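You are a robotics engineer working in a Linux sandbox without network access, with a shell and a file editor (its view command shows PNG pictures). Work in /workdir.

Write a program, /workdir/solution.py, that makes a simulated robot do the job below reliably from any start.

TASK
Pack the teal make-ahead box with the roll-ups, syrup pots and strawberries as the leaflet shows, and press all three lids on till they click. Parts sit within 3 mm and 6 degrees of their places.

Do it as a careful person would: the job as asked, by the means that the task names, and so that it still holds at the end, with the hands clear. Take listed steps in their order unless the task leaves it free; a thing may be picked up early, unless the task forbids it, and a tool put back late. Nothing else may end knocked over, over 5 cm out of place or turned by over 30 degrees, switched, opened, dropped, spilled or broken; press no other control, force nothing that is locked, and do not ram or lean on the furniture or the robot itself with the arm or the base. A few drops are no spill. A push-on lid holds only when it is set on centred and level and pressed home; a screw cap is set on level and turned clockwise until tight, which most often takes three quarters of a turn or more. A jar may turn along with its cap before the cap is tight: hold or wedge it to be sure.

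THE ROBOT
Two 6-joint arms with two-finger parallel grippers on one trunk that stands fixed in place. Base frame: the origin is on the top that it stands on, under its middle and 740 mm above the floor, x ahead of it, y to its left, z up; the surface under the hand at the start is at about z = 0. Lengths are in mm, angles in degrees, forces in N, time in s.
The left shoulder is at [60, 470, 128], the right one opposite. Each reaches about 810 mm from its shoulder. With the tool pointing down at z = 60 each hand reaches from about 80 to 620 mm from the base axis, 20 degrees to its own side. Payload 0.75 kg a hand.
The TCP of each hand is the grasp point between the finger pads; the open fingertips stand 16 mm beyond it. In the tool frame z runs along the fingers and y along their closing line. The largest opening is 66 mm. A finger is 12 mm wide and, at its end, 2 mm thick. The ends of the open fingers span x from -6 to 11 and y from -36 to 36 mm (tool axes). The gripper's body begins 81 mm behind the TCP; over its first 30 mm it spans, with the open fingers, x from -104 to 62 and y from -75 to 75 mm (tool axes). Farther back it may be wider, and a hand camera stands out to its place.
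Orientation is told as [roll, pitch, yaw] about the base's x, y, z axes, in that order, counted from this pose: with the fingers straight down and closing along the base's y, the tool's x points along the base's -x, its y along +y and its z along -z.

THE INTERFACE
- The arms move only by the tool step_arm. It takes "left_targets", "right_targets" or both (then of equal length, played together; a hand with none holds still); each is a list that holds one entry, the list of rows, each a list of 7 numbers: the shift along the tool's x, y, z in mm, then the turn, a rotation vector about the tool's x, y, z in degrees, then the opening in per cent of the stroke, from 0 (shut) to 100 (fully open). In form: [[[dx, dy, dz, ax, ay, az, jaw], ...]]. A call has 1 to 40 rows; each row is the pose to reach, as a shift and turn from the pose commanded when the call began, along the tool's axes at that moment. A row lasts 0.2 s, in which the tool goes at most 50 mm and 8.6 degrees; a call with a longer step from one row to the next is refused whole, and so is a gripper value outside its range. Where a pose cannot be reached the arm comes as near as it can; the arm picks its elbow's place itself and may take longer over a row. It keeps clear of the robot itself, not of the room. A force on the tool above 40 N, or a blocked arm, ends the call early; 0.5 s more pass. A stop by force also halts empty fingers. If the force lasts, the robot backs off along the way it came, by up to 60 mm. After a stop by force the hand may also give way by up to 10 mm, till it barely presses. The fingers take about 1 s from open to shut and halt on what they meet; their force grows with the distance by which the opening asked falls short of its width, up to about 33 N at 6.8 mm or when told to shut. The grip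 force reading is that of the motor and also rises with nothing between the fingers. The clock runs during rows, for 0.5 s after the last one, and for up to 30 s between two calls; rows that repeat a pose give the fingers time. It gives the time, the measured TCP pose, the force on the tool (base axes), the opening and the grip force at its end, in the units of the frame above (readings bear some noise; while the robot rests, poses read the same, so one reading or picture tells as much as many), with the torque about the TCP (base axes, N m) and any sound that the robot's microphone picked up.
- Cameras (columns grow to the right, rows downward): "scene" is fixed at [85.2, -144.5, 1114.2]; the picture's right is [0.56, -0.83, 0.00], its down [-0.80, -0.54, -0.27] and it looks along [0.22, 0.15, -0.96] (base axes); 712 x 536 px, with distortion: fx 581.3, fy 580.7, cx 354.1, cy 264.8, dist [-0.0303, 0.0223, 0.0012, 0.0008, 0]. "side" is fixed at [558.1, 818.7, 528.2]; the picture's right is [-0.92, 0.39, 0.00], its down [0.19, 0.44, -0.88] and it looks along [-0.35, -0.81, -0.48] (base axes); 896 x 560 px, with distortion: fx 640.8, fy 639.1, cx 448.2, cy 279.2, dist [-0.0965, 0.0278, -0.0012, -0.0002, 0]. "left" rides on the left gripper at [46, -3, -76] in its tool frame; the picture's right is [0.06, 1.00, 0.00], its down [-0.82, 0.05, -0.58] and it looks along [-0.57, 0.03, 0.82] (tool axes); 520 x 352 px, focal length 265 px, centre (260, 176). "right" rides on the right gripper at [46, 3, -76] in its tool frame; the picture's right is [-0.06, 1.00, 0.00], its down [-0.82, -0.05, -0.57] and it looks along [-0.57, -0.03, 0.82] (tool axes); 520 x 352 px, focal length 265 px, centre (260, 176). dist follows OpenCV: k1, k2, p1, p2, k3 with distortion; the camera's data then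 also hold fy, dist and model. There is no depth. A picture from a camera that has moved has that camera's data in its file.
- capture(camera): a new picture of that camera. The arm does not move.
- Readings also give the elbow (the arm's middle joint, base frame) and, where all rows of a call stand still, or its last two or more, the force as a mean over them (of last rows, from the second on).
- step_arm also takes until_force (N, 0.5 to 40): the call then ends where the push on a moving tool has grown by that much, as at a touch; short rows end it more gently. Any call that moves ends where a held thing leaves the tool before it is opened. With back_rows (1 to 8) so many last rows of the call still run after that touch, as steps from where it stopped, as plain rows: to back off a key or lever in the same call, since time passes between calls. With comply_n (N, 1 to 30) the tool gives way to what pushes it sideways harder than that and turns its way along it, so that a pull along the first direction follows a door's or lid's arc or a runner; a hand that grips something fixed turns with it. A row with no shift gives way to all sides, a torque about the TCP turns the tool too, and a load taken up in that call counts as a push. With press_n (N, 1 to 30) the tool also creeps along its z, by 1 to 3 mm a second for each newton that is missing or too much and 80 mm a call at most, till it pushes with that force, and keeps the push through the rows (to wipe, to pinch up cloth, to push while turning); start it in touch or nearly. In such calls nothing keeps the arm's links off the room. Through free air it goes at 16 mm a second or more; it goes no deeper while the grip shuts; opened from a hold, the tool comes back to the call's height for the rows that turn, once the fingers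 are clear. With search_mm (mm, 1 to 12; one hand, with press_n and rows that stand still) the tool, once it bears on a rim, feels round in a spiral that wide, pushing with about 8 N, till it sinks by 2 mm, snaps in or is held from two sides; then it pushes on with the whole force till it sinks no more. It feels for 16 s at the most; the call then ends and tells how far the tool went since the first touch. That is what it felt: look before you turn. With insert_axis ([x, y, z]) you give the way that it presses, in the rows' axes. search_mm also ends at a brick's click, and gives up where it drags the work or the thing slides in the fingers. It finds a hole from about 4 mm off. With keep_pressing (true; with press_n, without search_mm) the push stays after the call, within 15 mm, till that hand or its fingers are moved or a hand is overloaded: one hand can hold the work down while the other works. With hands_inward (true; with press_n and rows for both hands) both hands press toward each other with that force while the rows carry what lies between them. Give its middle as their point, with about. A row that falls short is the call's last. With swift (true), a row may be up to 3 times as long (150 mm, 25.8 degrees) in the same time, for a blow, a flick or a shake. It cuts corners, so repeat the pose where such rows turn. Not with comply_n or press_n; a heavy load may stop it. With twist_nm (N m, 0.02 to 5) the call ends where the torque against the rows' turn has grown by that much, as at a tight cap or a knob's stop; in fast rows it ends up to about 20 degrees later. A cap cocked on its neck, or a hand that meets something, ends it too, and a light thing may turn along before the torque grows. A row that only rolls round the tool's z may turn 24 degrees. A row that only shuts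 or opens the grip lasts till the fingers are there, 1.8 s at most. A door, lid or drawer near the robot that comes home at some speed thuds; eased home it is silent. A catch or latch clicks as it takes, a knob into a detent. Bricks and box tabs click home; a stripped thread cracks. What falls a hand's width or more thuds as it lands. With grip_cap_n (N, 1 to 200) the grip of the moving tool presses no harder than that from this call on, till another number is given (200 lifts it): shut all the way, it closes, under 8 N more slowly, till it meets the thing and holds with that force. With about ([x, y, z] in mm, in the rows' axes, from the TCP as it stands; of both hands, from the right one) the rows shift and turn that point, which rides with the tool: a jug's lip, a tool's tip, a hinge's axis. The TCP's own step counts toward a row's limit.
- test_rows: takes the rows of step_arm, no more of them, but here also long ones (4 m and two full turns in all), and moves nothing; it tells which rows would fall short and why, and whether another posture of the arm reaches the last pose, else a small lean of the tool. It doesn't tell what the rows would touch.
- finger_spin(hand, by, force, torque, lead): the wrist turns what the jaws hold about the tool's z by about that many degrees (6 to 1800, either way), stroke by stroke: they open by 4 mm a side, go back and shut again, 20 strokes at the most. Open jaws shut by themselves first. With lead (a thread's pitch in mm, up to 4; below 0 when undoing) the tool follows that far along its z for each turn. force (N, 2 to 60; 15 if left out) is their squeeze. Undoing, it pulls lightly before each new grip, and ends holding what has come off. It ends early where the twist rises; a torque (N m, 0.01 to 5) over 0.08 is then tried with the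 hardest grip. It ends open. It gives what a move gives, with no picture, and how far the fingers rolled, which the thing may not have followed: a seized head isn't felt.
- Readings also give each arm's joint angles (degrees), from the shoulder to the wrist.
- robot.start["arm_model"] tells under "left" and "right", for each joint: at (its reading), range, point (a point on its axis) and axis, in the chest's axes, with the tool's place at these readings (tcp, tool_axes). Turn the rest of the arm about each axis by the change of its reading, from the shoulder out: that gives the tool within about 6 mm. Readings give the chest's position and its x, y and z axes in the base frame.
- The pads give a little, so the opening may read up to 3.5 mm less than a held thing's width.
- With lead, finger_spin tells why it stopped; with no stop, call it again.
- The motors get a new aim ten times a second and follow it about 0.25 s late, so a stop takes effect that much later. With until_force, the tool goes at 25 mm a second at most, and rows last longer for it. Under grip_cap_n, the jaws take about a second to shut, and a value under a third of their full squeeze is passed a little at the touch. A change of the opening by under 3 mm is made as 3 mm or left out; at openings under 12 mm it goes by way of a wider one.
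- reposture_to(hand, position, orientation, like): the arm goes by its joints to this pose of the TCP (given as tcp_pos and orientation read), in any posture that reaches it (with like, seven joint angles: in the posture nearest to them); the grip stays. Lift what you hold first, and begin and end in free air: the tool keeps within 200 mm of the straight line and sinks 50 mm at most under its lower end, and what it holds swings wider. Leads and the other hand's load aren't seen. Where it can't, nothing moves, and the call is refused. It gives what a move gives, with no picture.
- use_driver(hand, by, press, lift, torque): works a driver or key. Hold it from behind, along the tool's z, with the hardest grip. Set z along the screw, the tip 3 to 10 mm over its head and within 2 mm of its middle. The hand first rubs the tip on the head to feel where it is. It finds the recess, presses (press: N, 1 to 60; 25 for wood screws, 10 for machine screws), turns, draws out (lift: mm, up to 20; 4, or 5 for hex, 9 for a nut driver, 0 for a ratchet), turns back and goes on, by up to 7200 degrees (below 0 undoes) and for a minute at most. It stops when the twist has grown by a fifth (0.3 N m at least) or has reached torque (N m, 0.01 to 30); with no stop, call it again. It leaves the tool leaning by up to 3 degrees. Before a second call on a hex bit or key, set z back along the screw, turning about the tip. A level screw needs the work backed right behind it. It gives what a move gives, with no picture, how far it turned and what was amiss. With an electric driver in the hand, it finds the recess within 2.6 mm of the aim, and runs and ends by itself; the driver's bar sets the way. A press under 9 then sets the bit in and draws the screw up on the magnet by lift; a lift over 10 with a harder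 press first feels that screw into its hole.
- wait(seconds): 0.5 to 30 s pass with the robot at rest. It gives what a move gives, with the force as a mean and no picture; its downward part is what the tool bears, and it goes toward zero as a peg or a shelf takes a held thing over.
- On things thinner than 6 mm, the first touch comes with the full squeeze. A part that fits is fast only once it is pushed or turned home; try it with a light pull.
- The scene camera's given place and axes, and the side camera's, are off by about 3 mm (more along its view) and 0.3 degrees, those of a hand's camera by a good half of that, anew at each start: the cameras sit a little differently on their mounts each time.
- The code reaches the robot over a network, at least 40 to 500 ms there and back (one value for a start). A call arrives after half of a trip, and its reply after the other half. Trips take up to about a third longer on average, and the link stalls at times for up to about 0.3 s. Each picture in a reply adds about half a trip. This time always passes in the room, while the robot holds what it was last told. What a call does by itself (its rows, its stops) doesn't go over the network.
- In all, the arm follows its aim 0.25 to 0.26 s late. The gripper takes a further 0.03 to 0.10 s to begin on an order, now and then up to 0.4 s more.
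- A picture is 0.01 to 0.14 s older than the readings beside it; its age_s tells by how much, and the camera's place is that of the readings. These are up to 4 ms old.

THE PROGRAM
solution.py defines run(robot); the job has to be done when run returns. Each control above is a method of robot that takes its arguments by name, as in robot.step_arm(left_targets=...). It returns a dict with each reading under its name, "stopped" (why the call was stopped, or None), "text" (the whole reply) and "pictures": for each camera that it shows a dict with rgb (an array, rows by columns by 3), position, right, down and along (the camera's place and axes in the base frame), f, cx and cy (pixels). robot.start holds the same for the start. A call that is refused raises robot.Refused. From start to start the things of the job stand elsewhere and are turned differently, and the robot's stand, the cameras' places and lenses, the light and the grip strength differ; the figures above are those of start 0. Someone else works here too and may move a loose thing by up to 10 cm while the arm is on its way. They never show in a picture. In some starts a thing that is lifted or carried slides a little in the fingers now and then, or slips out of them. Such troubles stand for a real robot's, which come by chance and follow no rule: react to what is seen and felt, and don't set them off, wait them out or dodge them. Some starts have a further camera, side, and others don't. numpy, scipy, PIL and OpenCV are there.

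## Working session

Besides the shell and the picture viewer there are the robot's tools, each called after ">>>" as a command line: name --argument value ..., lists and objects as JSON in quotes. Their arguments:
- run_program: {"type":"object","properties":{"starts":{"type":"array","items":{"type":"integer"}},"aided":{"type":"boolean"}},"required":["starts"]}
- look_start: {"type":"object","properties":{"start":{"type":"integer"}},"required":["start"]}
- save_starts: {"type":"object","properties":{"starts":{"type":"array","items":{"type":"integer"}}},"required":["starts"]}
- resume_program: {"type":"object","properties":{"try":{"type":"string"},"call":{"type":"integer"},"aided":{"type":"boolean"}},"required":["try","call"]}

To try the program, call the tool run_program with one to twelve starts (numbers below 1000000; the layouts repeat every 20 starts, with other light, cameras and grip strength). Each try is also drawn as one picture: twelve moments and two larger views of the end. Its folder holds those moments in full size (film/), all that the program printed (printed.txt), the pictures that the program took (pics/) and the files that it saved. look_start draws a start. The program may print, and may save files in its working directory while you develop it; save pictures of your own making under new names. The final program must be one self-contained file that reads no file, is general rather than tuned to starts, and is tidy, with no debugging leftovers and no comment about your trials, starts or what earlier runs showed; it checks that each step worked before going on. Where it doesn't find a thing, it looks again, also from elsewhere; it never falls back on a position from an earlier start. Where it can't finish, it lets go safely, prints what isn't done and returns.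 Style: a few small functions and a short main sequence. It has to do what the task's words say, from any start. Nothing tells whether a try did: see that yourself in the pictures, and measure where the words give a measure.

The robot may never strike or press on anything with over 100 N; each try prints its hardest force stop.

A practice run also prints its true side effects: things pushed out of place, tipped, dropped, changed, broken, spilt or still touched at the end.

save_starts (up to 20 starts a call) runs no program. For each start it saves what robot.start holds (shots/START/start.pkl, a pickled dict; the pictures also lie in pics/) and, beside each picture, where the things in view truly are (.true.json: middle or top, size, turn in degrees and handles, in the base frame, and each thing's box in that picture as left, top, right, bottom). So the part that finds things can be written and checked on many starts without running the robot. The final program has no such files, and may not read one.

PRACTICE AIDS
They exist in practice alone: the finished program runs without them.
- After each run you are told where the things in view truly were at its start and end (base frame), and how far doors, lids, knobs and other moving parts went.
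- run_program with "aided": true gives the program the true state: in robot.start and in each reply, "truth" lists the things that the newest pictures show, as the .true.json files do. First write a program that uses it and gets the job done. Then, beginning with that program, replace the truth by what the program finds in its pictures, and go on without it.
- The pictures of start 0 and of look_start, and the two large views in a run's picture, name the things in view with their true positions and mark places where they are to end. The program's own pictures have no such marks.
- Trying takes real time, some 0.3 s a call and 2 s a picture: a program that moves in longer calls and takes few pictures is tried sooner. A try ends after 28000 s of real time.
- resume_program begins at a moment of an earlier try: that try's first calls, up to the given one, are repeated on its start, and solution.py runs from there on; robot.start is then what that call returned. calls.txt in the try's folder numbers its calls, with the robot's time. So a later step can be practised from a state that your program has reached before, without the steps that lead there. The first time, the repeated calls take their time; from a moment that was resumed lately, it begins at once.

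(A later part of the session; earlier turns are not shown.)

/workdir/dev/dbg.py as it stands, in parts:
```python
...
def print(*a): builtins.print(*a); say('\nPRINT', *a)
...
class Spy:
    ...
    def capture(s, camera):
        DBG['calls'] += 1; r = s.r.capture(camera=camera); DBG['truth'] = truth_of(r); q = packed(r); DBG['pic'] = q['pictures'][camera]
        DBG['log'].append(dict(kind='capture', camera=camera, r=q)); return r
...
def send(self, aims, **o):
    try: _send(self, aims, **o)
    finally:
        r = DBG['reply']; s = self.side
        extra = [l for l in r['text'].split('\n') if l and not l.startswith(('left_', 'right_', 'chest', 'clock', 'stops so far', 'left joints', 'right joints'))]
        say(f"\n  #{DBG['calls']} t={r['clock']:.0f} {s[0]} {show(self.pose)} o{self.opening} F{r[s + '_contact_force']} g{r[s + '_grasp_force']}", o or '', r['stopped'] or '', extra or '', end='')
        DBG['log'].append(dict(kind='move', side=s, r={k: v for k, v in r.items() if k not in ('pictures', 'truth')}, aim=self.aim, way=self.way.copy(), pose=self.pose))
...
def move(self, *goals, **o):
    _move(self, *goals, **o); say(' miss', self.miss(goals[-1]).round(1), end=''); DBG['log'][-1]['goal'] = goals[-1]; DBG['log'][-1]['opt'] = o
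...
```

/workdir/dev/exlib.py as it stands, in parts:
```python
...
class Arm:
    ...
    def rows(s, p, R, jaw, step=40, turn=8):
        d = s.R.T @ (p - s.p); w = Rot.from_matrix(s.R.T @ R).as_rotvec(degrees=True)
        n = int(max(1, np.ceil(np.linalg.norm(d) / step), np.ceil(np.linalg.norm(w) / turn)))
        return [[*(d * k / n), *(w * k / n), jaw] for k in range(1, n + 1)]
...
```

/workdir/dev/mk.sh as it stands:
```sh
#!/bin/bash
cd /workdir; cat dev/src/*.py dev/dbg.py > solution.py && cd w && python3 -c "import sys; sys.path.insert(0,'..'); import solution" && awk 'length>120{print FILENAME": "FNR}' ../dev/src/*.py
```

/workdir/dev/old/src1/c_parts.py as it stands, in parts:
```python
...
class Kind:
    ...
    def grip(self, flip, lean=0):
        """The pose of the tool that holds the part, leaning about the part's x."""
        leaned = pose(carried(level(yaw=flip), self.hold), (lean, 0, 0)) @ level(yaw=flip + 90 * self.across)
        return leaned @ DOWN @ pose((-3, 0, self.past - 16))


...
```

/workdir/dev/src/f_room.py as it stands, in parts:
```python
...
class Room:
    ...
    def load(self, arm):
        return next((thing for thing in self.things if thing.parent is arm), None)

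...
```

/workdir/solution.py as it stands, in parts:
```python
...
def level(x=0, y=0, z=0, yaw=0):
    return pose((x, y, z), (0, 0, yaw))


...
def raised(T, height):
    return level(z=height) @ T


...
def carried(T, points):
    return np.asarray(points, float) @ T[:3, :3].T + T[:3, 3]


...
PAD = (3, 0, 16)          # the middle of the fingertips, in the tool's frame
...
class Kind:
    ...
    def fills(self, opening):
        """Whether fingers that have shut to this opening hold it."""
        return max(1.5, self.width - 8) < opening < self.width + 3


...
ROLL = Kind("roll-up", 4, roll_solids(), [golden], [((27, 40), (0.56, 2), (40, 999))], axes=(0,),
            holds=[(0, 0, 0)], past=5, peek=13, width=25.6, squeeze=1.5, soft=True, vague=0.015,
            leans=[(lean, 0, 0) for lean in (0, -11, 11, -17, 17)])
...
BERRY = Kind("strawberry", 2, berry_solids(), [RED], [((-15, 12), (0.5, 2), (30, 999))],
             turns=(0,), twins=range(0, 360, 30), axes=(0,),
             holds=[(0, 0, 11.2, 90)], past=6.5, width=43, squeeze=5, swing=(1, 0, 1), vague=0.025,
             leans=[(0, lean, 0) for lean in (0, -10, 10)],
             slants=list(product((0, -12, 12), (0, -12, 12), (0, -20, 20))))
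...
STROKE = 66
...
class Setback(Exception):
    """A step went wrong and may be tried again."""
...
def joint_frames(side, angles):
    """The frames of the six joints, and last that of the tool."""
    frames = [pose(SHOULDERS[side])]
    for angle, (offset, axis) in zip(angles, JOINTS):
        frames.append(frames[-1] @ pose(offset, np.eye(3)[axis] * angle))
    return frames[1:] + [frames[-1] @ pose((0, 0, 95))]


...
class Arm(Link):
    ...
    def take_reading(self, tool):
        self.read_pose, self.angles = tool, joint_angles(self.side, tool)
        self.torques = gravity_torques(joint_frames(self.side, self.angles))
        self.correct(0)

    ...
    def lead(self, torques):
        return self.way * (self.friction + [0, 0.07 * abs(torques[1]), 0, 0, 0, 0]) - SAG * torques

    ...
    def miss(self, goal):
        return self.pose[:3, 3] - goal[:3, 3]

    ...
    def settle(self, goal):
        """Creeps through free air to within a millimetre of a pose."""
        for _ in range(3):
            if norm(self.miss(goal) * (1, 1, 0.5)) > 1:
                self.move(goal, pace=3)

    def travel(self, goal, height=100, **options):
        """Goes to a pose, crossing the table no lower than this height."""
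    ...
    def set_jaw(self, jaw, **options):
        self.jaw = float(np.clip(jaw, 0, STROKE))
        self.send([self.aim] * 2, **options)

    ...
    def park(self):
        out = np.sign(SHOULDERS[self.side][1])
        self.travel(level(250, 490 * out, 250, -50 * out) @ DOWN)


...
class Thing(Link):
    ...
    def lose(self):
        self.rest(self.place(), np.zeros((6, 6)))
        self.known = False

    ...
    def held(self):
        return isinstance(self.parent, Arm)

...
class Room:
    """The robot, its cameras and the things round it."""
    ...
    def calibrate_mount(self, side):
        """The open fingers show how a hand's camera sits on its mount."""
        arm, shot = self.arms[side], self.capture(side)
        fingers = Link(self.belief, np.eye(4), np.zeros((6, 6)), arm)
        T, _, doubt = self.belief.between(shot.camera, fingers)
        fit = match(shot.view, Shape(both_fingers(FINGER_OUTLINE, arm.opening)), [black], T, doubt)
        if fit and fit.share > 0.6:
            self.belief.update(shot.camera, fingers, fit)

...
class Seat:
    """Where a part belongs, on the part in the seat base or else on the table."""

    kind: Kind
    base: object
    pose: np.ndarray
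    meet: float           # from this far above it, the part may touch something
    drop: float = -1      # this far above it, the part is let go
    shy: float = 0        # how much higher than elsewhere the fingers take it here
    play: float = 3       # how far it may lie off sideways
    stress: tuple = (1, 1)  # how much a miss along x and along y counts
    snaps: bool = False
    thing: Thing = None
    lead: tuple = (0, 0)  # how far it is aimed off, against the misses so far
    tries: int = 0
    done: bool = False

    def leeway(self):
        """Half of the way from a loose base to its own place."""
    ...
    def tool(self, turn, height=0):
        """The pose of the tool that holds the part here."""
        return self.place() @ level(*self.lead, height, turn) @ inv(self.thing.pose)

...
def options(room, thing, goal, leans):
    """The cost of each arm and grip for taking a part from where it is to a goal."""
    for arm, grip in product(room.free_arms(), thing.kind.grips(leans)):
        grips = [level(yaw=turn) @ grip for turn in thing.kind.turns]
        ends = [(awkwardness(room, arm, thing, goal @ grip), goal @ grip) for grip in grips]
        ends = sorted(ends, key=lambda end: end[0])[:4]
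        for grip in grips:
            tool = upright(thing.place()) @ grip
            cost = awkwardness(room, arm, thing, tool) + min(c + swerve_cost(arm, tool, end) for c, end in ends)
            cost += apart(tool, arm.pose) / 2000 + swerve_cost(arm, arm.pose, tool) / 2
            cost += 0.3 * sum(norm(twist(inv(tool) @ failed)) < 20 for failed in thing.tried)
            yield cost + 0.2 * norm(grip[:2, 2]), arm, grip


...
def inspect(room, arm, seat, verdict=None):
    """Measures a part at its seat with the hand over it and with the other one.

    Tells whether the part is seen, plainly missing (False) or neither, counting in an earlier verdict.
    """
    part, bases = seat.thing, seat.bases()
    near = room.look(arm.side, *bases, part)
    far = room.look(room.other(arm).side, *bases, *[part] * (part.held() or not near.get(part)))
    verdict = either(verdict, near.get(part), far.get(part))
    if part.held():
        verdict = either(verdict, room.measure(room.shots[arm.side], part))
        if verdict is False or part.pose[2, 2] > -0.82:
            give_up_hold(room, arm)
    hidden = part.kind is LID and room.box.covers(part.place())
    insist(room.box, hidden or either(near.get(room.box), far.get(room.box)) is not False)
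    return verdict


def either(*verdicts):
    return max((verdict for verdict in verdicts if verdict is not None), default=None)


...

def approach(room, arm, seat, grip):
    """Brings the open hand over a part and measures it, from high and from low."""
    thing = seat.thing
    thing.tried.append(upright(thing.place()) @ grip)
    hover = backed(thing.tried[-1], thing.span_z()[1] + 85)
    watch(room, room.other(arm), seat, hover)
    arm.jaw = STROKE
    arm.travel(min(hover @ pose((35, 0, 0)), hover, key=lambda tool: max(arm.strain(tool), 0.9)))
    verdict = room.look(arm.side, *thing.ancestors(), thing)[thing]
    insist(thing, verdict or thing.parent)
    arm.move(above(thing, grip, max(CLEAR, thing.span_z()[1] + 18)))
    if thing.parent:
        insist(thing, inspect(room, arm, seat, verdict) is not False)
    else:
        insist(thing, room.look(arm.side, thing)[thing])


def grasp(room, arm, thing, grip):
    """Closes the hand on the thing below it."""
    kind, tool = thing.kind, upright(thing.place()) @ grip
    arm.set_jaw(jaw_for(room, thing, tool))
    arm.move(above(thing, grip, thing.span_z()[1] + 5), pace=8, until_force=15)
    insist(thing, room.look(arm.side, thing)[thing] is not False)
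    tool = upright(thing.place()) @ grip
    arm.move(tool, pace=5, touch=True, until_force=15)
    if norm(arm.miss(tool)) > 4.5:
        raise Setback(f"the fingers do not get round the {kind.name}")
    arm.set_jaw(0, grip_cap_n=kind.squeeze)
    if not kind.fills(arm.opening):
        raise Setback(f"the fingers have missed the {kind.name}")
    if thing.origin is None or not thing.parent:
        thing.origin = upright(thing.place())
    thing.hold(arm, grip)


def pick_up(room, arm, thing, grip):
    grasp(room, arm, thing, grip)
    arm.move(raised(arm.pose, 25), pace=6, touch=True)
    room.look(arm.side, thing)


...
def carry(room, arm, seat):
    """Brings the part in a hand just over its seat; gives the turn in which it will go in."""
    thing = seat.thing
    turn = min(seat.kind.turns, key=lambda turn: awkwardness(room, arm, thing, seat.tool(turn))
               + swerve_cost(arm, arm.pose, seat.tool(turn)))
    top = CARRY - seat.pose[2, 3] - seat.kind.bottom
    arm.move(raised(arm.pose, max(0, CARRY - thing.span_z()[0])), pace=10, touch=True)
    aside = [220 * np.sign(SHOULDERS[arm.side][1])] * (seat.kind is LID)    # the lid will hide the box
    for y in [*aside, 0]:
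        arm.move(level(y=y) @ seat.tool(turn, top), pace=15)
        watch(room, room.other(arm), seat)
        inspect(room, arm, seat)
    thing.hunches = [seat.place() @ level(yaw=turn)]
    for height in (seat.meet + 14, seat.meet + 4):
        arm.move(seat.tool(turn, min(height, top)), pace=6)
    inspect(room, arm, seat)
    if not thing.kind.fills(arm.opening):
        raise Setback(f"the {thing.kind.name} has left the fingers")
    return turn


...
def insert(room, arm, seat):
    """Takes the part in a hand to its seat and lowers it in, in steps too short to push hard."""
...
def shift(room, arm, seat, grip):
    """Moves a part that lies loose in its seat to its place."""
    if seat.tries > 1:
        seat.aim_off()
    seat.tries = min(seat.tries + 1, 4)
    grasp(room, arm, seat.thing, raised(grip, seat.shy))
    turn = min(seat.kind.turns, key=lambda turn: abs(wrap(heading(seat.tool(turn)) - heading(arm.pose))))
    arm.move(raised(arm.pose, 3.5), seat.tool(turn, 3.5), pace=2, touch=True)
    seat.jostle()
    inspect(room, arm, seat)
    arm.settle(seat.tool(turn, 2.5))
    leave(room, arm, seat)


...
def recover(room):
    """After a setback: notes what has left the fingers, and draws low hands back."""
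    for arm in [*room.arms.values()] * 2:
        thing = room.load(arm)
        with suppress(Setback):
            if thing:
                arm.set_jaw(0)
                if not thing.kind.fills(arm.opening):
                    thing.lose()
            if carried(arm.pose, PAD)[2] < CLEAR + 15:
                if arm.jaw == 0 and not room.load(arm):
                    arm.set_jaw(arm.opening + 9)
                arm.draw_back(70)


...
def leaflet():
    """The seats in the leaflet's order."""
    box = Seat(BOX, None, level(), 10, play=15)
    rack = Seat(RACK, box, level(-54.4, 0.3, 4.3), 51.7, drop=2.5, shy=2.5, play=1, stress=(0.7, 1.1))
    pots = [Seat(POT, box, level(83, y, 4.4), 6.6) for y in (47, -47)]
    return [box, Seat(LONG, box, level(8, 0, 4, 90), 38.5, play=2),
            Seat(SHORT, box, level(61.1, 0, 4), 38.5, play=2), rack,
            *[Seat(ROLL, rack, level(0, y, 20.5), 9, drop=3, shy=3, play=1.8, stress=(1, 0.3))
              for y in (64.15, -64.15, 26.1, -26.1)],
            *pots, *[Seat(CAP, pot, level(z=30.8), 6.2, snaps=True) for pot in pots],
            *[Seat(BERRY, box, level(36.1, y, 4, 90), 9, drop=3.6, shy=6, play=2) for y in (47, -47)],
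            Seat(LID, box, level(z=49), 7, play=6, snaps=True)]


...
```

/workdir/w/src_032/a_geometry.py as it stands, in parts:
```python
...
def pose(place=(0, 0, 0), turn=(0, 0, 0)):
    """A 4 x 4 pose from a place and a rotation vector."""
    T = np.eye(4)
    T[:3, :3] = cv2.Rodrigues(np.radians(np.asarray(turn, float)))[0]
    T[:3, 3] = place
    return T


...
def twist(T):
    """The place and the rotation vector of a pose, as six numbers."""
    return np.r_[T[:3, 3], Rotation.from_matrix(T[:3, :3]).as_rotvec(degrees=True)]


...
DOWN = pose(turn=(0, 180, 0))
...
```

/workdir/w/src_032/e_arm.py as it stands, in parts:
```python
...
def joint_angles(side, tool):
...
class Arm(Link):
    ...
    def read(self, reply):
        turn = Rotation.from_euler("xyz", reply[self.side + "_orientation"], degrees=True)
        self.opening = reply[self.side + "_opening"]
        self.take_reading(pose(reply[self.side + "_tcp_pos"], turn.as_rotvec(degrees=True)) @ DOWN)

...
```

```bash
cd /workdir && cat > dev/creep3.py <<'E'
import sys; a=sys.argv[1:]; sys.argv=['x']; exec(open('/workdir/dev/lv.py').read().split("if __name__")[0])
R={}
def rp(r,s):
    turn = Rotation.from_euler("xyz", r[s + "_orientation"], degrees=True)
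    return pose(r[s + "_tcp_pos"], turn.as_rotvec(degrees=True)) @ DOWN
def told(p): return pose(p["position"], Rotation.from_matrix(np.c_[p["right"], p["down"], p["along"]]).as_rotvec(degrees=True))
for pat in a:
  for f in sorted(glob.glob(f'/workdir/runs/{pat}*/log.pkl')):
    log=pickle.load(open(f,'rb')); last={}; st=log[0]['r']; mount={s:inv(rp(st,s))@told(st['pictures'][s]) for s in ('left','right')}
    def note(s,T,kind):
        if s in last and kind not in ('tiny','small','big'):
            R.setdefault((last[s][1],kind),[]).append([*(T[:3,3]-last[s][0][:3,3]),*(joint_angles(s,T)-joint_angles(s,last[s][0]))])
        last[s]=(T,kind)
    for l in log:
        if l['kind']=='step':
            s='left' if 'left_targets' in l['k'] else 'right'; rows=np.array(l['k'][s+'_targets'][0]); r=l['r']; o='right' if s=='left' else 'left'
            size=norm(rows[-1,:3]); still=abs(rows[:,:6]).max()<1e-6
            note(s,rp(r,s),('shut' if rows[0,6]==0 else 'open') if still else 'tiny' if size<6 else 'small' if size<30 else 'big'); note(o,rp(r,o),'idle')
        elif l['kind']=='capture' and l['camera']!='scene':
            s=l['camera']; note(s,told(l['r']['pictures'][s])@inv(mount[s]),'look')
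for k,v in sorted(R.items()):
    v=np.array(v)
    if len(v)>8: print(k,len(v),'mean',v[:,:3].mean(0),'rms',np.sqrt((v[:,:3]**2).mean(0)),'median',np.median(norm(v[:,:3],axis=1)).round(2),'joints mean',v[:,3:].mean(0),'sd',v[:,3:].std(0))
E
python3 dev/creep3.py 039_start9
```

```text
('big', 'idle') 131 mean [-0.17 -0.03  0.21] rms [0.42 0.34 0.55] median 0.59 joints mean [-0.   -0.04  0.01  0.    0.03 -0.  ] sd [0.05 0.07 0.12 0.06 0.08 0.07]
('big', 'look') 622 mean [-0.07  0.06 -0.05] rms [0.58 0.6  0.27] median 0.77 joints mean [ 0.02 -0.    0.02 -0.01 -0.01  0.03] sd [0.1  0.12 0.17 0.07 0.11 0.12]
('big', 'shut') 19 mean [-0.29  0.19 -0.92] rms [0.43 0.48 1.24] median 1.21 joints mean [-0.01  0.08  0.12 -0.03 -0.17  0.04] sd [0.09 0.13 0.15 0.15 0.21 0.3 ]
('idle', 'idle') 1347 mean [-0.02 -0.02  0.06] rms [0.12 0.11 0.15] median 0.14 joints mean [-0.   -0.01  0.    0.    0.   -0.  ] sd [0.02 0.03 0.04 0.03 0.04 0.04]
('idle', 'look') 336 mean [-0.07  0.04 -0.09] rms [0.64 0.71 0.28] median 0.86 joints mean [ 0.   -0.04  0.08  0.02 -0.01 -0.  ] sd [0.11 0.13 0.14 0.1  0.1  0.14]
('look', 'idle') 354 mean [ 0.04 -0.06  0.12] rms [0.68 0.74 0.36] median 0.94 joints mean [-0.01  0.03 -0.07 -0.01  0.   -0.01] sd [0.11 0.14 0.16 0.09 0.1  0.14]
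('look', 'open') 108 mean [-0.06 -0.23 -0.64] rms [0.86 0.97 1.13] median 1.44 joints mean [-0.02  0.08  0.03 -0.01 -0.1  -0.04] sd [0.15 0.17 0.24 0.21 0.19 0.32]
('small', 'look') 199 mean [-0.09  0.06 -0.09] rms [0.63 0.56 0.29] median 0.82 joints mean [ 0.02 -0.01  0.04 -0.03 -0.04  0.03] sd [0.07 0.12 0.19 0.07 0.12 0.1 ]
('small', 'open') 28 mean [ 0.    0.17 -0.73] rms [0.5  0.72 1.65] median 1.42 joints mean [-0.   -0.02  0.2   0.01 -0.35  0.02] sd [0.05 0.17 0.28 0.12 0.45 0.19]
('small', 'shut') 70 mean [-0.2  -0.19 -0.74] rms [0.89 0.72 1.07] median 1.26 joints mean [-0.01  0.11  0.05  0.   -0.15 -0.02] sd [0.15 0.12 0.15 0.22 0.2  0.33]
('tiny', 'look') 15 mean [0.09 0.07 0.1 ] rms [0.6  0.62 0.25] median 0.95 joints mean [ 0.05 -0.05  0.07 -0.05 -0.04  0.09] sd [0.06 0.13 0.2  0.05 0.1  0.06]
('tiny', 'open') 43 mean [ 0.01 -0.09 -0.57] rms [0.4  0.63 1.12] median 0.95 joints mean [-0.    0.02  0.08 -0.   -0.14  0.01] sd [0.06 0.15 0.21 0.14 0.27 0.18]
```

```bash
cd /workdir && cat > dev/mountdiff.py <<'E'
import sys; a=sys.argv[1:]; sys.argv=['x']; exec(open('/workdir/dev/lv.py').read().split("if __name__")[0])
def rp(r,s):
    turn = Rotation.from_euler("xyz", r[s + "_orientation"], degrees=True)
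    return pose(r[s + "_tcp_pos"], turn.as_rotvec(degrees=True)) @ DOWN
def told(p): return pose(p["position"], Rotation.from_matrix(np.c_[p["right"], p["down"], p["along"]]).as_rotvec(degrees=True))
first=True
for pat in a:
  for f in sorted(glob.glob(f'/workdir/runs/{pat}*/log.pkl')):
    log=pickle.load(open(f,'rb')); last={}; st=log[0]['r']; mount={s:inv(rp(st,s))@told(st['pictures'][s]) for s in ('left','right')}; R={'left':[],'right':[]}; I={'left':[],'right':[]}
    for l in log:
        if l['kind']=='step':
            s='left' if 'left_targets' in l['k'] else 'right'; r=l['r']; o='right' if s=='left' else 'left'
            if o in last and last[o][1]: I[o].append(twist(inv(last[o][0])@rp(r,o)))
            last[s]=(rp(r,s),False); last[o]=(rp(r,o),True)
        elif l['kind']=='capture' and l['camera']!='scene':
            s=l['camera']
            if first: print(l['r'].keys(), {k:v for k,v in l['r']['pictures'][s].items() if k!='rgb'}, l['r']['text'][:600]); first=False
            if s in last and last[s][1]: R[s].append(twist(inv(last[s][0])@told(l['r']['pictures'][s])))
    for s in R: v=np.array(R[s]); print(f.split('/')[-2],s,len(v),'start',twist(mount[s]),'mean',v.mean(0),'sd',v.std(0),'idle sd',np.std(I[s],0))
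E
python3 dev/mountdiff.py 039_start9
```

```text
dict_keys(['stopped', 'text', 'taken', 'truth', 'pictures']) {'position': array([217.1, 523.7, 324.4]), 'right': array([ 0.72,  0.69, -0.  ]), 'down': array([ 0.56, -0.59,  0.58]), 'along': array([ 0.4 , -0.42, -0.81]), 'f': 264.9, 'cx': 260.0, 'cy': 176.0, 'age_s': 0.119} taken
039_start90 left 22 start [ 47.16  -2.47 -75.81 -28.14 -26.4   83.66] mean [ 46.89  -3.23 -75.88 -28.05 -26.46  83.62] sd [0.13 0.12 0.16 0.04 0.03 0.02] idle sd [0.1  0.13 0.13 0.04 0.03 0.02]
039_start90 right 39 start [ 46.23   2.37 -75.75 -26.86 -28.52  90.23] mean [ 47.05   2.65 -75.72 -26.9  -28.57  90.22] sd [0.16 0.2  0.2  0.03 0.04 0.02] idle sd [0.14 0.14 0.15 0.04 0.03 0.03]
039_start91 left 24 start [ 45.79  -2.22 -75.55 -27.96 -26.43  83.64] mean [ 47.28  -2.1  -75.87 -28.05 -26.53  83.57] sd [0.15 0.24 0.11 0.04 0.03 0.02] idle sd [0.08 0.14 0.12 0.03 0.02 0.02]
039_start91 right 50 start [ 46.97   2.59 -75.46 -26.86 -28.45  90.2 ] mean [ 46.93   3.25 -75.38 -26.91 -28.51  90.28] sd [0.15 0.15 0.14 0.03 0.04 0.02] idle sd [0.1  0.11 0.11 0.04 0.03 0.02]
039_start92 left 37 start [ 46.59  -2.02 -75.64 -28.15 -26.36  83.62] mean [ 47.2   -3.18 -76.02 -28.04 -26.42  83.64] sd [0.18 0.15 0.16 0.04 0.04 0.03] idle sd [0.13 0.17 0.15 0.04 0.03 0.03]
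039_start92 right 40 start [ 46.78   2.24 -75.15 -26.93 -28.56  90.2 ] mean [ 47.23   2.8  -75.79 -26.88 -28.58  90.19] sd [0.16 0.14 0.15 0.04 0.04 0.02] idle sd [0.08 0.13 0.12 0.03 0.03 0.02]
039_start93 left 28 start [ 46.12  -3.45 -75.57 -28.07 -26.4   83.62] mean [ 46.29  -2.19 -75.4  -28.07 -26.44  83.62] sd [0.13 0.13 0.14 0.04 0.04 0.03] idle sd [0.1  0.14 0.11 0.04 0.02 0.02]
039_start93 right 33 start [ 46.54   3.08 -75.75 -26.9  -28.46  90.28] mean [ 46.55   2.9  -75.28 -26.89 -28.55  90.22] sd [0.12 0.16 0.13 0.04 0.03 0.02] idle sd [0.08 0.13 0.11 0.04 0.03 0.02]
039_start94 left 19 start [ 46.53  -3.1  -75.45 -28.   -26.41  83.72] mean [ 46.07  -2.49 -75.32 -28.02 -26.5   83.63] sd [0.27 0.17 0.1  0.04 0.03 0.02] idle sd [0.1  0.12 0.16 0.04 0.02 0.02]
039_start94 right 44 start [ 46.32   3.15 -75.65 -26.8  -28.46  90.24] mean [ 46.4    2.76 -75.18 -26.88 -28.58  90.25] sd [0.15 0.17 0.17 0.04 0.03 0.02] idle sd [0.11 0.12 0.17 0.04 0.03 0.02]
```

```bash
cd /workdir && cat > dev/ex_creep.py <<'E'


def _run(robot):
    room = Room(robot); rng = np.random.default_rng(1)
    for arm in room.arms.values(): arm.park()
    arm = room.arms['left']; goal = level(195, 56, 130, 90) @ DOWN
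    arm.travel(goal); R = {}
    for k in range(24):
        g = level(*rng.normal(0, 1.2, 3)) @ goal
        if k % 4 == 0: arm.move(raised(g, 20), pace=6)
        arm.move(g, pace=3); seq = [('miss', arm.miss(g))]
        ops = ['still', 'still', 'jaw', 'jaw'] if k % 2 else ['jaw', 'jaw', 'still']
        for i, op in enumerate(ops):
            p = arm.pose[:3, 3].copy()
            arm.set_jaw(arm.jaw if op == 'still' else (30 if arm.jaw != 30 else 20))
            R.setdefault((k % 2, i, op), []).append(arm.pose[:3, 3] - p)
        R.setdefault((9, 9, 'miss'), []).append(seq[0][1])
    for key, v in sorted(R.items()):
        v = np.array(v); print(key, len(v), v.mean(0), v.std(0))
E
cat dev/src/*.py dev/dbg.py dev/ex_creep.py > solution.py
```

```text
(no output)
```

>>> run_program --starts '[92]' --aided true

```text
start 92: the program ran to its end; ended at 166 s after 117 calls; force stops 0; side effects: none; picture: runs/040_start92/film.png
truly, at the start (base frame, mm): make-ahead box middle [266.0, -34.0, 28.0], turned -7.0 degrees; long divider middle [283.0, -260.0, 27.0], turned -90.0 degrees; short divider middle [243.0, -225.0, 27.0], turned -90.0 degrees; roll-up rack middle [410.0, 380.0, 24.0], turned -90.0 degrees; french toast roll-up middle [484.0, 225.0, 22.0], turned -90.0 degrees; french toast roll-up middle [428.0, 225.0, 22.0], turned -90.0 degrees; french toast roll-up middle [372.0, 225.0, 22.0], turned -90.0 degrees; french toast roll-up middle [316.0, 225.0, 22.0], turned -90.0 degrees; syrup pot middle [260.0, 410.0, 21.0], turned -90.0 degrees; garnish strawberry middle [253.0, 260.0, 21.0], turned -90.0 degrees; syrup pot middle [260.0, 335.0, 21.0], turned -90.0 degrees; garnish strawberry middle [253.0, 185.0, 21.0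], turned -90.0 degrees; syrup pot lid middle [135.0, -312.0, 5.0], turned -47.0 degrees; syrup pot lid middle [255.0, -425.0, 9.0], turned -90.0 degrees; make-ahead box lid middle [415.0, -315.0, 18.0], turned -90.0 degrees; roll-up tray middle [365.0, 295.0, 9.0], turned -90.0 degrees
truly, at the end (base frame, mm): make-ahead box middle [266.0, -34.0, 28.0], turned -7.0 degrees; long divider middle [283.0, -260.0, 27.0], turned -90.0 degrees; short divider middle [243.0, -225.0, 27.0], turned -90.0 degrees; roll-up rack middle [410.0, 380.0, 24.0], turned -90.0 degrees; french toast roll-up middle [484.0, 225.0, 22.0], turned -90.0 degrees; french toast roll-up middle [428.0, 225.0, 22.0], turned -90.0 degrees; french toast roll-up middle [372.0, 225.0, 22.0], turned -90.0 degrees; french toast roll-up middle [316.0, 225.0, 22.0], turned -90.0 degrees; syrup pot middle [260.0, 410.0, 21.0], turned -90.0 degrees; garnish strawberry middle [253.0, 260.0, 21.0], turned -90.0 degrees; syrup pot middle [260.0, 335.0, 21.0], turned -90.0 degrees; garnish strawberry middle [253.0, 185.0, 21.0], turned -90.0 degrees; syrup pot lid middle [135.0, -312.0, 5.0], turned -47.0 degrees; syrup pot lid middle [255.0, -425.0, 9.0], turned -90.0 degrees; make-ahead box lid middle [415.0, -315.0, 18.0], turned -90.0 degrees; roll-up tray middle [365.0, 295.0, 9.0], turned -90.0 degrees
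(0, 0, 'jaw') 12 [-0.09  0.09 -0.89] [0.33 0.64 1.1 ]
(0, 1, 'jaw') 12 [ 0.02 -0.13 -0.13] [0.13 0.3  0.24]
(0, 2, 'still') 12 [ 0.03  0.03 -0.04] [0.06 0.12 0.22]
(1, 0, 'still') 12 [-0.06  0.02  0.12] [0.12 0.16 0.22]
(1, 1, 'still') 12 [-0.06  0.05  0.09] [0.08 0.2  0.18]
(1, 2, 'jaw') 12 [-0.13  0.09  0.11] [0.44 0.56 0.98]
(1, 3, 'jaw') 12 [-0.05  0.09  0.11] [0.1  0.26 0.12]
(9, 9, 'miss') 24 [ 0.19 -0.02  0.06] [0.75 0.96 0.74]
```

```bash
cd /workdir && cat > dev/ex_creep.py <<'E'


def relax(arm, share):
    aimed = joint_angles(arm.side, arm.aim) - arm.lead(arm.torques)
    arm.way = arm.way * (1 - share)
    arm.send([joint_frames(arm.side, aimed + arm.lead(arm.torques))[-1]])


def _run(robot):
    room = Room(robot); rng = np.random.default_rng(1)
    for arm in room.arms.values(): arm.park()
    arm = room.arms['left']; R = {}
    for goal in (level(195, 56, 130, 90) @ DOWN, level(150, 150, 130, -90) @ DOWN):
      arm.travel(goal)
      for k in range(36):
        g = level(*rng.normal(0, 1.2, 3)) @ goal
        if k % 4 == 0: arm.move(raised(g, 20), pace=6)
        arm.move(g, pace=3); seq = [('miss', arm.miss(g))]
        ops = [['jaw', 'jaw'], [0.5, 'jaw'], [1, 'jaw']][k % 3]
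        for i, op in enumerate(ops):
            p = arm.pose[:3, 3].copy()
            arm.set_jaw(30 if arm.jaw != 30 else 20) if op == 'jaw' else relax(arm, op)
            R.setdefault((k % 3, i, op), []).append(arm.pose[:3, 3] - p)
        R.setdefault((k % 3, 8, 'miss'), []).append(seq[0][1]); R.setdefault((k % 3, 9, 'end'), []).append(arm.miss(g))
    for key, v in sorted(R.items()):
        v = np.array(v); print(key, len(v), v.mean(0), v.std(0))
E
cat dev/src/*.py dev/dbg.py dev/ex_creep.py > solution.py
```

```text
(no output)
```

>>> run_program --starts '[92]' --aided true

```text
start 92: the program ran to its end; ended at 333 s after 238 calls; force stops 0; side effects: none; picture: runs/041_start92/film.png
truly, at the start (base frame, mm): make-ahead box middle [266.0, -34.0, 28.0], turned -7.0 degrees; long divider middle [283.0, -260.0, 27.0], turned -90.0 degrees; short divider middle [243.0, -225.0, 27.0], turned -90.0 degrees; roll-up rack middle [410.0, 380.0, 24.0], turned -90.0 degrees; french toast roll-up middle [484.0, 225.0, 22.0], turned -90.0 degrees; french toast roll-up middle [428.0, 225.0, 22.0], turned -90.0 degrees; french toast roll-up middle [372.0, 225.0, 22.0], turned -90.0 degrees; french toast roll-up middle [316.0, 225.0, 22.0], turned -90.0 degrees; syrup pot middle [260.0, 410.0, 21.0], turned -90.0 degrees; garnish strawberry middle [253.0, 260.0, 21.0], turned -90.0 degrees; syrup pot middle [260.0, 335.0, 21.0], turned -90.0 degrees; garnish strawberry middle [253.0, 185.0, 21.0], turned -90.0 degrees; syrup pot lid middle [135.0, -312.0, 5.0], turned -47.0 degrees; syrup pot lid middle [255.0, -425.0, 9.0], turned -90.0 degrees; make-ahead box lid middle [415.0, -315.0, 18.0], turned -90.0 degrees; roll-up tray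 middle [365.0, 295.0, 9.0], turned -90.0 degrees
truly, at the end (base frame, mm): make-ahead box middle [266.0, -34.0, 28.0], turned -7.0 degrees; long divider middle [283.0, -260.0, 27.0], turned -90.0 degrees; short divider middle [243.0, -225.0, 27.0], turned -90.0 degrees; roll-up rack middle [410.0, 380.0, 24.0], turned -90.0 degrees; french toast roll-up middle [484.0, 225.0, 22.0], turned -90.0 degrees; french toast roll-up middle [428.0, 225.0, 22.0], turned -90.0 degrees; french toast roll-up middle [372.0, 225.0, 22.0], turned -90.0 degrees; french toast roll-up middle [316.0, 225.0, 22.0], turned -90.0 degrees; syrup pot middle [260.0, 410.0, 21.0], turned -90.0 degrees; garnish strawberry middle [253.0, 260.0, 21.0], turned -90.0 degrees; syrup pot middle [260.0, 335.0, 21.0], turned -90.0 degrees; garnish strawberry middle [253.0, 185.0, 21.0], turned -90.0 degrees; syrup pot lid middle [135.0, -312.0, 5.0], turned -47.0 degrees; syrup pot lid middle [255.0, -425.0, 9.0], turned -90.0 degrees; make-ahead box lid middle [415.0, -315.0, 18.0], turned -90.0 degrees; roll-up tray middle [365.0, 295.0, 9.0], turned -90.0 degrees
(0, 0, 'jaw') 24 [ 0.05 -0.2  -0.13] [0.46 0.54 0.67]
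(0, 1, 'jaw') 24 [ 0.08 -0.07 -0.06] [0.22 0.22 0.38]
(0, 8, 'miss') 24 [0.02 0.01 0.05] [0.6  0.52 0.47]
(0, 9, 'end') 24 [ 0.15 -0.26 -0.15] [0.48 0.69 0.91]
(1, 0, 0.5) 24 [ 0.    0.1  -0.03] [0.22 0.39 0.34]
(1, 1, 'jaw') 24 [ 0.04 -0.11  0.03] [0.15 0.32 0.3 ]
(1, 8, 'miss') 24 [ 0.17 -0.1   0.07] [0.59 0.55 0.77]
(1, 9, 'end') 24 [ 0.21 -0.1   0.06] [0.55 0.56 0.56]
(2, 0, 1) 24 [ 0.05 -0.13  0.04] [0.18 0.55 0.22]
(2, 1, 'jaw') 24 [-0.   -0.01  0.06] [0.19 0.47 0.19]
(2, 8, 'miss') 24 [-0.21  0.03 -0.04] [0.44 0.49 0.65]
(2, 9, 'end') 24 [-0.17 -0.11  0.07] [0.45 0.6  0.63]
```

```bash
cd /workdir && cat > /tmp/e.py <<'E'
import sys; sys.path.insert(0,'/workdir/dev'); from ed import *
sub('f','''        arm, shot = self.arms[side], self.capture(side)
        fingers = Link''','''        arm = self.arms[side]
        arm.set_jaw(STROKE)
        reading, shot = arm.read_pose, self.capture(side)
        arm.mount = inv(reading) @ shot.view.told_pose
        arm.take_reading(reading)
        fingers = Link''')
sub('c','''holds=[(0, 0, 0)], past=5, peek=13''','''holds=[(x, 0, 0) for x in (0, -14, 14)], past=5, peek=13''')
sub('g','''            cost += 0.3 * sum(norm(twist(inv(tool) @ failed)) < 20 for failed in thing.tried)
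            yield cost + 0.2 * norm(grip[:2, 2]), arm, grip''','''            cost += 0.3 * sum(norm(twist(inv(tool) @ failed) * (2, 2, 2, 1, 1, 1)) < 20 for failed in thing.tried)
            off_centre = abs(carried(grip, PAD)[0]) > 10 and thing.kind.soft
            yield cost + 0.2 * norm(grip[:2, 2]) + 0.15 * off_centre, arm, grip''')
sub('g','''    if part.held():
        verdict = either(verdict, room.measure''','''    if part.held():
        feel(arm, part)
        verdict = either(verdict, room.measure''')
sub('g','''def approach(room''','''def feel(arm, thing):
    if not thing.kind.fills(arm.opening):
        raise Setback(f"the {thing.kind.name} is not between the fingers")


def approach(room''')
sub('g','''    if not kind.fills(arm.opening):
        raise Setback(f"the fingers have missed the {kind.name}")
''','''    feel(arm, thing)
''')
sub('g','''    arm.move(raised(arm.pose, 25), pace=6, touch=True)
''','''    arm.move(raised(arm.pose, 25), pace=6, touch=True)
    feel(arm, thing)
''')
sub('g','''    if not thing.kind.fills(arm.opening):
        raise Setback(f"the {thing.kind.name} has left the fingers")
''','')
sub('g','''            if thing:
                arm.set_jaw(0)
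                if not thing.kind.fills(arm.opening):
                    thing.lose()
''','''            if thing and thing.kind.fills(arm.opening):
                arm.set_jaw(0)
            if thing and not thing.kind.fills(arm.opening):
                thing.lose()
''')
sub('g','''    shy: float = 0        # how much higher than elsewhere the fingers take it here
''','''    shy: float = 0        # how much higher than elsewhere the fingers take it here
    hop: float = 2.5      # how far above it the part is let go after such a shift
''')
sub('g','arm.settle(seat.tool(turn, 2.5))','arm.settle(seat.tool(turn, seat.hop))')
sub('g','drop=3.6, shy=6, play=2)','drop=3.6, shy=6, hop=0.3, play=2.2)')
E
python3 /tmp/e.py; cat > dev/ex_off.py <<'E'


ROLL.holds = [(14, 0, 0), (-14, 0, 0)]
_leaflet = leaflet
def leaflet():
    seats = _leaflet()
    for s in seats:
        if s.kind is BERRY: s.play = -0.2
    return seats
E
dev/mk.sh; cat dev/src/*.py dev/dbg.py dev/ex_off.py > solution.py
```

```text
(no output)
```

>>> run_program --starts '[85,86,91,92]' --aided true

```text
start 85: the program ran to its end; ended at 646 s after 365 calls; force stops 0; side effects: none; picture: runs/042_start85/film.png
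truly, at the start (base frame, mm): make-ahead box middle [294.0, -12.0, 28.0], turned -5.0 degrees; long divider middle [283.0, -260.0, 27.0], turned -90.0 degrees; short divider middle [243.0, -225.0, 27.0], turned -90.0 degrees; roll-up rack middle [410.0, 380.0, 24.0], turned -90.0 degrees; french toast roll-up middle [485.0, 254.0, 22.0], turned 108.0 degrees; french toast roll-up middle [430.0, 225.0, 22.0], turned -90.0 degrees; french toast roll-up middle [374.0, 225.0, 22.0], turned -90.0 degrees; french toast roll-up middle [318.0, 225.0, 22.0], turned -90.0 degrees; syrup pot middle [260.0, 410.0, 21.0], turned -90.0 degrees; garnish strawberry middle [253.0, 260.0, 21.0], turned -90.0 degrees; syrup pot middle [260.0, 335.0, 21.0], turned -90.0 degrees; garnish strawberry middle [253.0, 185.0, 21.0], turned -90.0 degrees; syrup pot lid middle [112.0, -308.0, 5.0], turned -100.0 degrees; syrup pot lid middle [255.0, -425.0, 9.0], turned -90.0 degrees; make-ahead box lid middle [415.0, -315.0, 18.0], turned -90.0 degrees; roll-up tray middle [365.0, 295.0, 9.0], turned -90.0 degrees
truly, at the end (base frame, mm): make-ahead box middle [200.0, -1.0, 28.0], turned -90.0 degrees; long divider middle [200.0, -8.0, 27.0], turned 0.0 degrees; short divider middle [200.0, -61.0, 27.0], turned -90.0 degrees; roll-up rack middle [201.0, 54.0, 24.0], turned -90.0 degrees; french toast roll-up middle [485.0, 254.0, 22.0], turned 107.0 degrees; french toast roll-up middle [430.0, 225.0, 22.0], turned -90.0 degrees; french toast roll-up middle [374.0, 225.0, 22.0], turned -90.0 degrees; french toast roll-up middle [315.0, 246.0, 22.0], turned -93.0 degrees; syrup pot middle [259.0, 409.0, 21.0], turned -90.0 degrees; garnish strawberry middle [253.0, 259.0, 21.0], turned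 -90.0 degrees; syrup pot middle [260.0, 334.0, 21.0], turned -90.0 degrees; garnish strawberry middle [253.0, 184.0, 21.0], turned -90.0 degrees; syrup pot lid middle [112.0, -308.0, 5.0], turned -100.0 degrees; syrup pot lid middle [255.0, -425.0, 9.0], turned -90.0 degrees; make-ahead box lid middle [415.0, -315.0, 18.0], turned -90.0 degrees; box lid tray middle [365.0, -315.0, 8.0], turned -90.0 degrees
Setback: the roll-up has tipped in the fingers
Setback: the roll-up has tipped in the fingers
Setback: the roll-up has tipped in the fingers
Setback: the roll-up has tipped in the fingers
Setback: the roll-up has tipped in the fingers
Setback: the roll-up has tipped in the fingers
Setback: the roll-up has tipped in the fingers
Setback: the roll-up has tipped in the fingers
Setback: the roll-up has tipped in the fingers
Setback: the roll-up has tipped in the fingers
Stopped: the roll-up could not be put in place
Not done: roll-up, roll-up, roll-up, roll-up, syrup pot, syrup pot, pot lid, pot lid, strawberry, strawberry, box lid

start 86: the program ran to its end; ended at 1183 s after 750 calls; force stops 0; side effects: none; picture: runs/042_start86/film.png
truly, at the start (base frame, mm): make-ahead box middle [367.0, -14.0, 28.0], turned -90.0 degrees; long divider middle [113.0, -264.0, 23.0], turned -69.0 degrees; short divider middle [243.0, -225.0, 27.0], turned -90.0 degrees; roll-up rack middle [391.0, 386.0, 24.0], turned -86.0 degrees; french toast roll-up middle [475.0, 236.0, 22.0], turned -86.0 degrees; french toast roll-up middle [419.0, 232.0, 22.0], turned -86.0 degrees; french toast roll-up middle [363.0, 229.0, 22.0], turned -86.0 degrees; french toast roll-up middle [307.0, 225.0, 22.0], turned -86.0 degrees; syrup pot middle [240.0,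 407.0, 21.0], turned -86.0 degrees; garnish strawberry middle [242.0, 256.0, 21.0], turned -86.0 degrees; syrup pot middle [264.0, 330.0, 21.0], turned -148.0 degrees; garnish strawberry middle [247.0, 182.0, 21.0], turned -86.0 degrees; syrup pot lid middle [245.0, -345.0, 9.0], turned -90.0 degrees; syrup pot lid middle [272.0, -441.0, 9.0], turned -143.0 degrees; make-ahead box lid middle [415.0, -315.0, 18.0], turned -90.0 degrees; roll-up tray middle [352.0, 298.0, 9.0], turned -86.0 degrees
truly, at the end (base frame, mm): make-ahead box middle [201.0, 0.0, 28.0], turned -90.0 degrees; long divider middle [201.0, -8.0, 27.0], turned -180.0 degrees; short divider middle [202.0, -60.0, 27.0], turned -90.0 degrees; roll-up rack middle [200.0, 55.0, 24.0], turned -89.0 degrees; french toast roll-up middle [225.0, 55.0, 21.0], turned -89.0 degrees; french toast roll-up middle [175.0, 55.0, 21.0], turned -90.0 degrees; french toast roll-up middle [265.0, 56.0, 21.0], turned -89.0 degrees; french toast roll-up middle [135.0, 54.0, 21.0], turned -89.0 degrees; syrup pot middle [155.0, -82.0, 21.0], turned -101.0 degrees; garnish strawberry middle [155.0, -36.0, 20.0], turned 1.0 degrees; syrup pot middle [248.0, -82.0, 21.0], turned -133.0 degrees; garnish strawberry middle [248.0, -36.0, 20.0], turned -8.0 degrees; syrup pot lid middle [248.0, -82.0, 36.0], turned -45.0 degrees; syrup pot lid middle [155.0, -82.0, 35.0], turned -81.0 degrees; make-ahead box lid middle [201.0, 0.0, 63.0], turned -90.0 degrees; box lid tray middle [365.0, -315.0, 8.0], turned -90.0 degrees
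Setback: the syrup pot is not where it was
The box is packed and its three lids have clicked.

start 91: the program ran to its end; ended at 1077 s after 726 calls; force stops 0; side effects: none; picture: runs/042_start91/film.png
truly, at the start (base frame, mm): make-ahead box middle [372.0, -2.0, 28.0], turned -97.0 degrees; long divider middle [283.0, -260.0, 27.0], turned -90.0 degrees; short divider middle [243.0, -225.0, 27.0], turned -90.0 degrees; roll-up rack middle [405.0, 398.0, 24.0], turned -89.0 degrees; french toast roll-up middle [481.0, 245.0, 22.0], turned -89.0 degrees; french toast roll-up middle [425.0, 244.0, 22.0], turned -89.0 degrees; french toast roll-up middle [369.0, 243.0, 22.0], turned -89.0 degrees; french toast roll-up middle [313.0, 242.0, 22.0], turned -89.0 degrees; syrup pot middle [254.0, 426.0, 21.0], turned -89.0 degrees; garnish strawberry middle [250.0, 275.0, 21.0], turned -89.0 degrees; syrup pot middle [275.0, 364.0, 21.0], turned -61.0 degrees; garnish strawberry middle [251.0, 201.0, 21.0], turned -89.0 degrees; syrup pot lid middle [59.0, -339.0, 5.0], turned 138.0 degrees; syrup pot lid middle [266.0, -430.0, 9.0], turned -121.0 degrees; make-ahead box lid middle [415.0, -315.0, 18.0], turned -90.0 degrees; roll-up tray middle [361.0, 313.0, 9.0], turned -89.0 degrees
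truly, at the end (base frame, mm): make-ahead box middle [193.0, 11.0, 28.0], turned -89.0 degrees; long divider middle [193.0, 4.0, 27.0], turned 1.0 degrees; short divider middle [194.0, -48.0, 27.0], turned -89.0 degrees; roll-up rack middle [192.0, 65.0, 24.0], turned -89.0 degrees; french toast roll-up middle [217.0, 66.0, 21.0], turned -89.0 degrees; french toast roll-up middle [165.0, 65.0, 21.0], turned -89.0 degrees; french toast roll-up middle [256.0, 67.0, 21.0], turned -89.0 degrees; french toast roll-up middle [127.0, 64.0, 21.0], turned -89.0 degrees; syrup pot middle [148.0, -72.0, 21.0], turned -163.0 degrees; garnish strawberry middle [147.0, -26.0, 20.0], turned 3.0 degrees; syrup pot middle [242.0, -70.0, 21.0], turned -76.0 degrees; garnish strawberry middle [241.0, -24.0, 20.0], turned 0.0 degrees; syrup pot lid middle [242.0, -70.0, 35.0], turned -177.0 degrees; syrup pot lid middle [148.0, -71.0, 36.0], turned -54.0 degrees; make-ahead box lid middle [193.0, 11.0, 62.0], turned -89.0 degrees; box lid tray middle [365.0, -315.0, 8.0], turned -90.0 degrees
The box is packed and its three lids have clicked.

start 92: the program ran to its end; ended at 1288 s after 765 calls; force stops 0; side effects: none; picture: runs/042_start92/film.png
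truly, at the start (base frame, mm): make-ahead box middle [266.0, -34.0, 28.0], turned -7.0 degrees; long divider middle [283.0, -260.0, 27.0], turned -90.0 degrees; short divider middle [243.0, -225.0, 27.0], turned -90.0 degrees; roll-up rack middle [410.0, 380.0, 24.0], turned -90.0 degrees; french toast roll-up middle [484.0, 225.0, 22.0], turned -90.0 degrees; french toast roll-up middle [428.0, 225.0, 22.0], turned -90.0 degrees; french toast roll-up middle [372.0, 225.0, 22.0], turned -90.0 degrees; french toast roll-up middle [316.0, 225.0, 22.0], turned -90.0 degrees; syrup pot middle [260.0, 410.0, 21.0], turned -90.0 degrees; garnish strawberry middle [253.0, 260.0, 21.0], turned -90.0 degrees; syrup pot middle [260.0, 335.0, 21.0], turned -90.0 degrees; garnish strawberry middle [253.0, 185.0, 21.0], turned -90.0 degrees; syrup pot lid middle [135.0, -312.0, 5.0], turned -47.0 degrees; syrup pot lid middle [255.0, -425.0, 9.0], turned -90.0 degrees; make-ahead box lid middle [415.0, -315.0, 18.0], turned -90.0 degrees; roll-up tray middle [365.0, 295.0, 9.0], turned -90.0 degrees
truly, at the end (base frame, mm): make-ahead box middle [198.0, 6.0, 28.0], turned -90.0 degrees; long divider middle [198.0, -2.0, 27.0], turned 0.0 degrees; short divider middle [198.0, -55.0, 27.0], turned -90.0 degrees; roll-up rack middle [197.0, 60.0, 24.0], turned -90.0 degrees; french toast roll-up middle [222.0, 60.0, 21.0], turned -90.0 degrees; french toast roll-up middle [170.0, 60.0, 21.0], turned -90.0 degrees; french toast roll-up middle [260.0, 59.0, 21.0], turned -90.0 degrees; french toast roll-up middle [132.0, 60.0, 21.0], turned -90.0 degrees; syrup pot middle [151.0, -76.0, 21.0], turned -149.0 degrees; garnish strawberry middle [154.0, -29.0, 20.0], turned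 4.0 degrees; syrup pot middle [245.0, -78.0, 21.0], turned -74.0 degrees; garnish strawberry middle [245.0, -29.0, 20.0], turned -1.0 degrees; syrup pot lid middle [245.0, -78.0, 36.0], turned -1.0 degrees; syrup pot lid middle [151.0, -76.0, 35.0], turned -29.0 degrees; make-ahead box lid middle [415.0, -315.0, 18.0], turned -90.0 degrees; box lid tray middle [365.0, -315.0, 8.0], turned -90.0 degrees
Setback: the rack is not where it was
Stopped: the strawberry could not be put in place
Not done: strawberry, box lid
```

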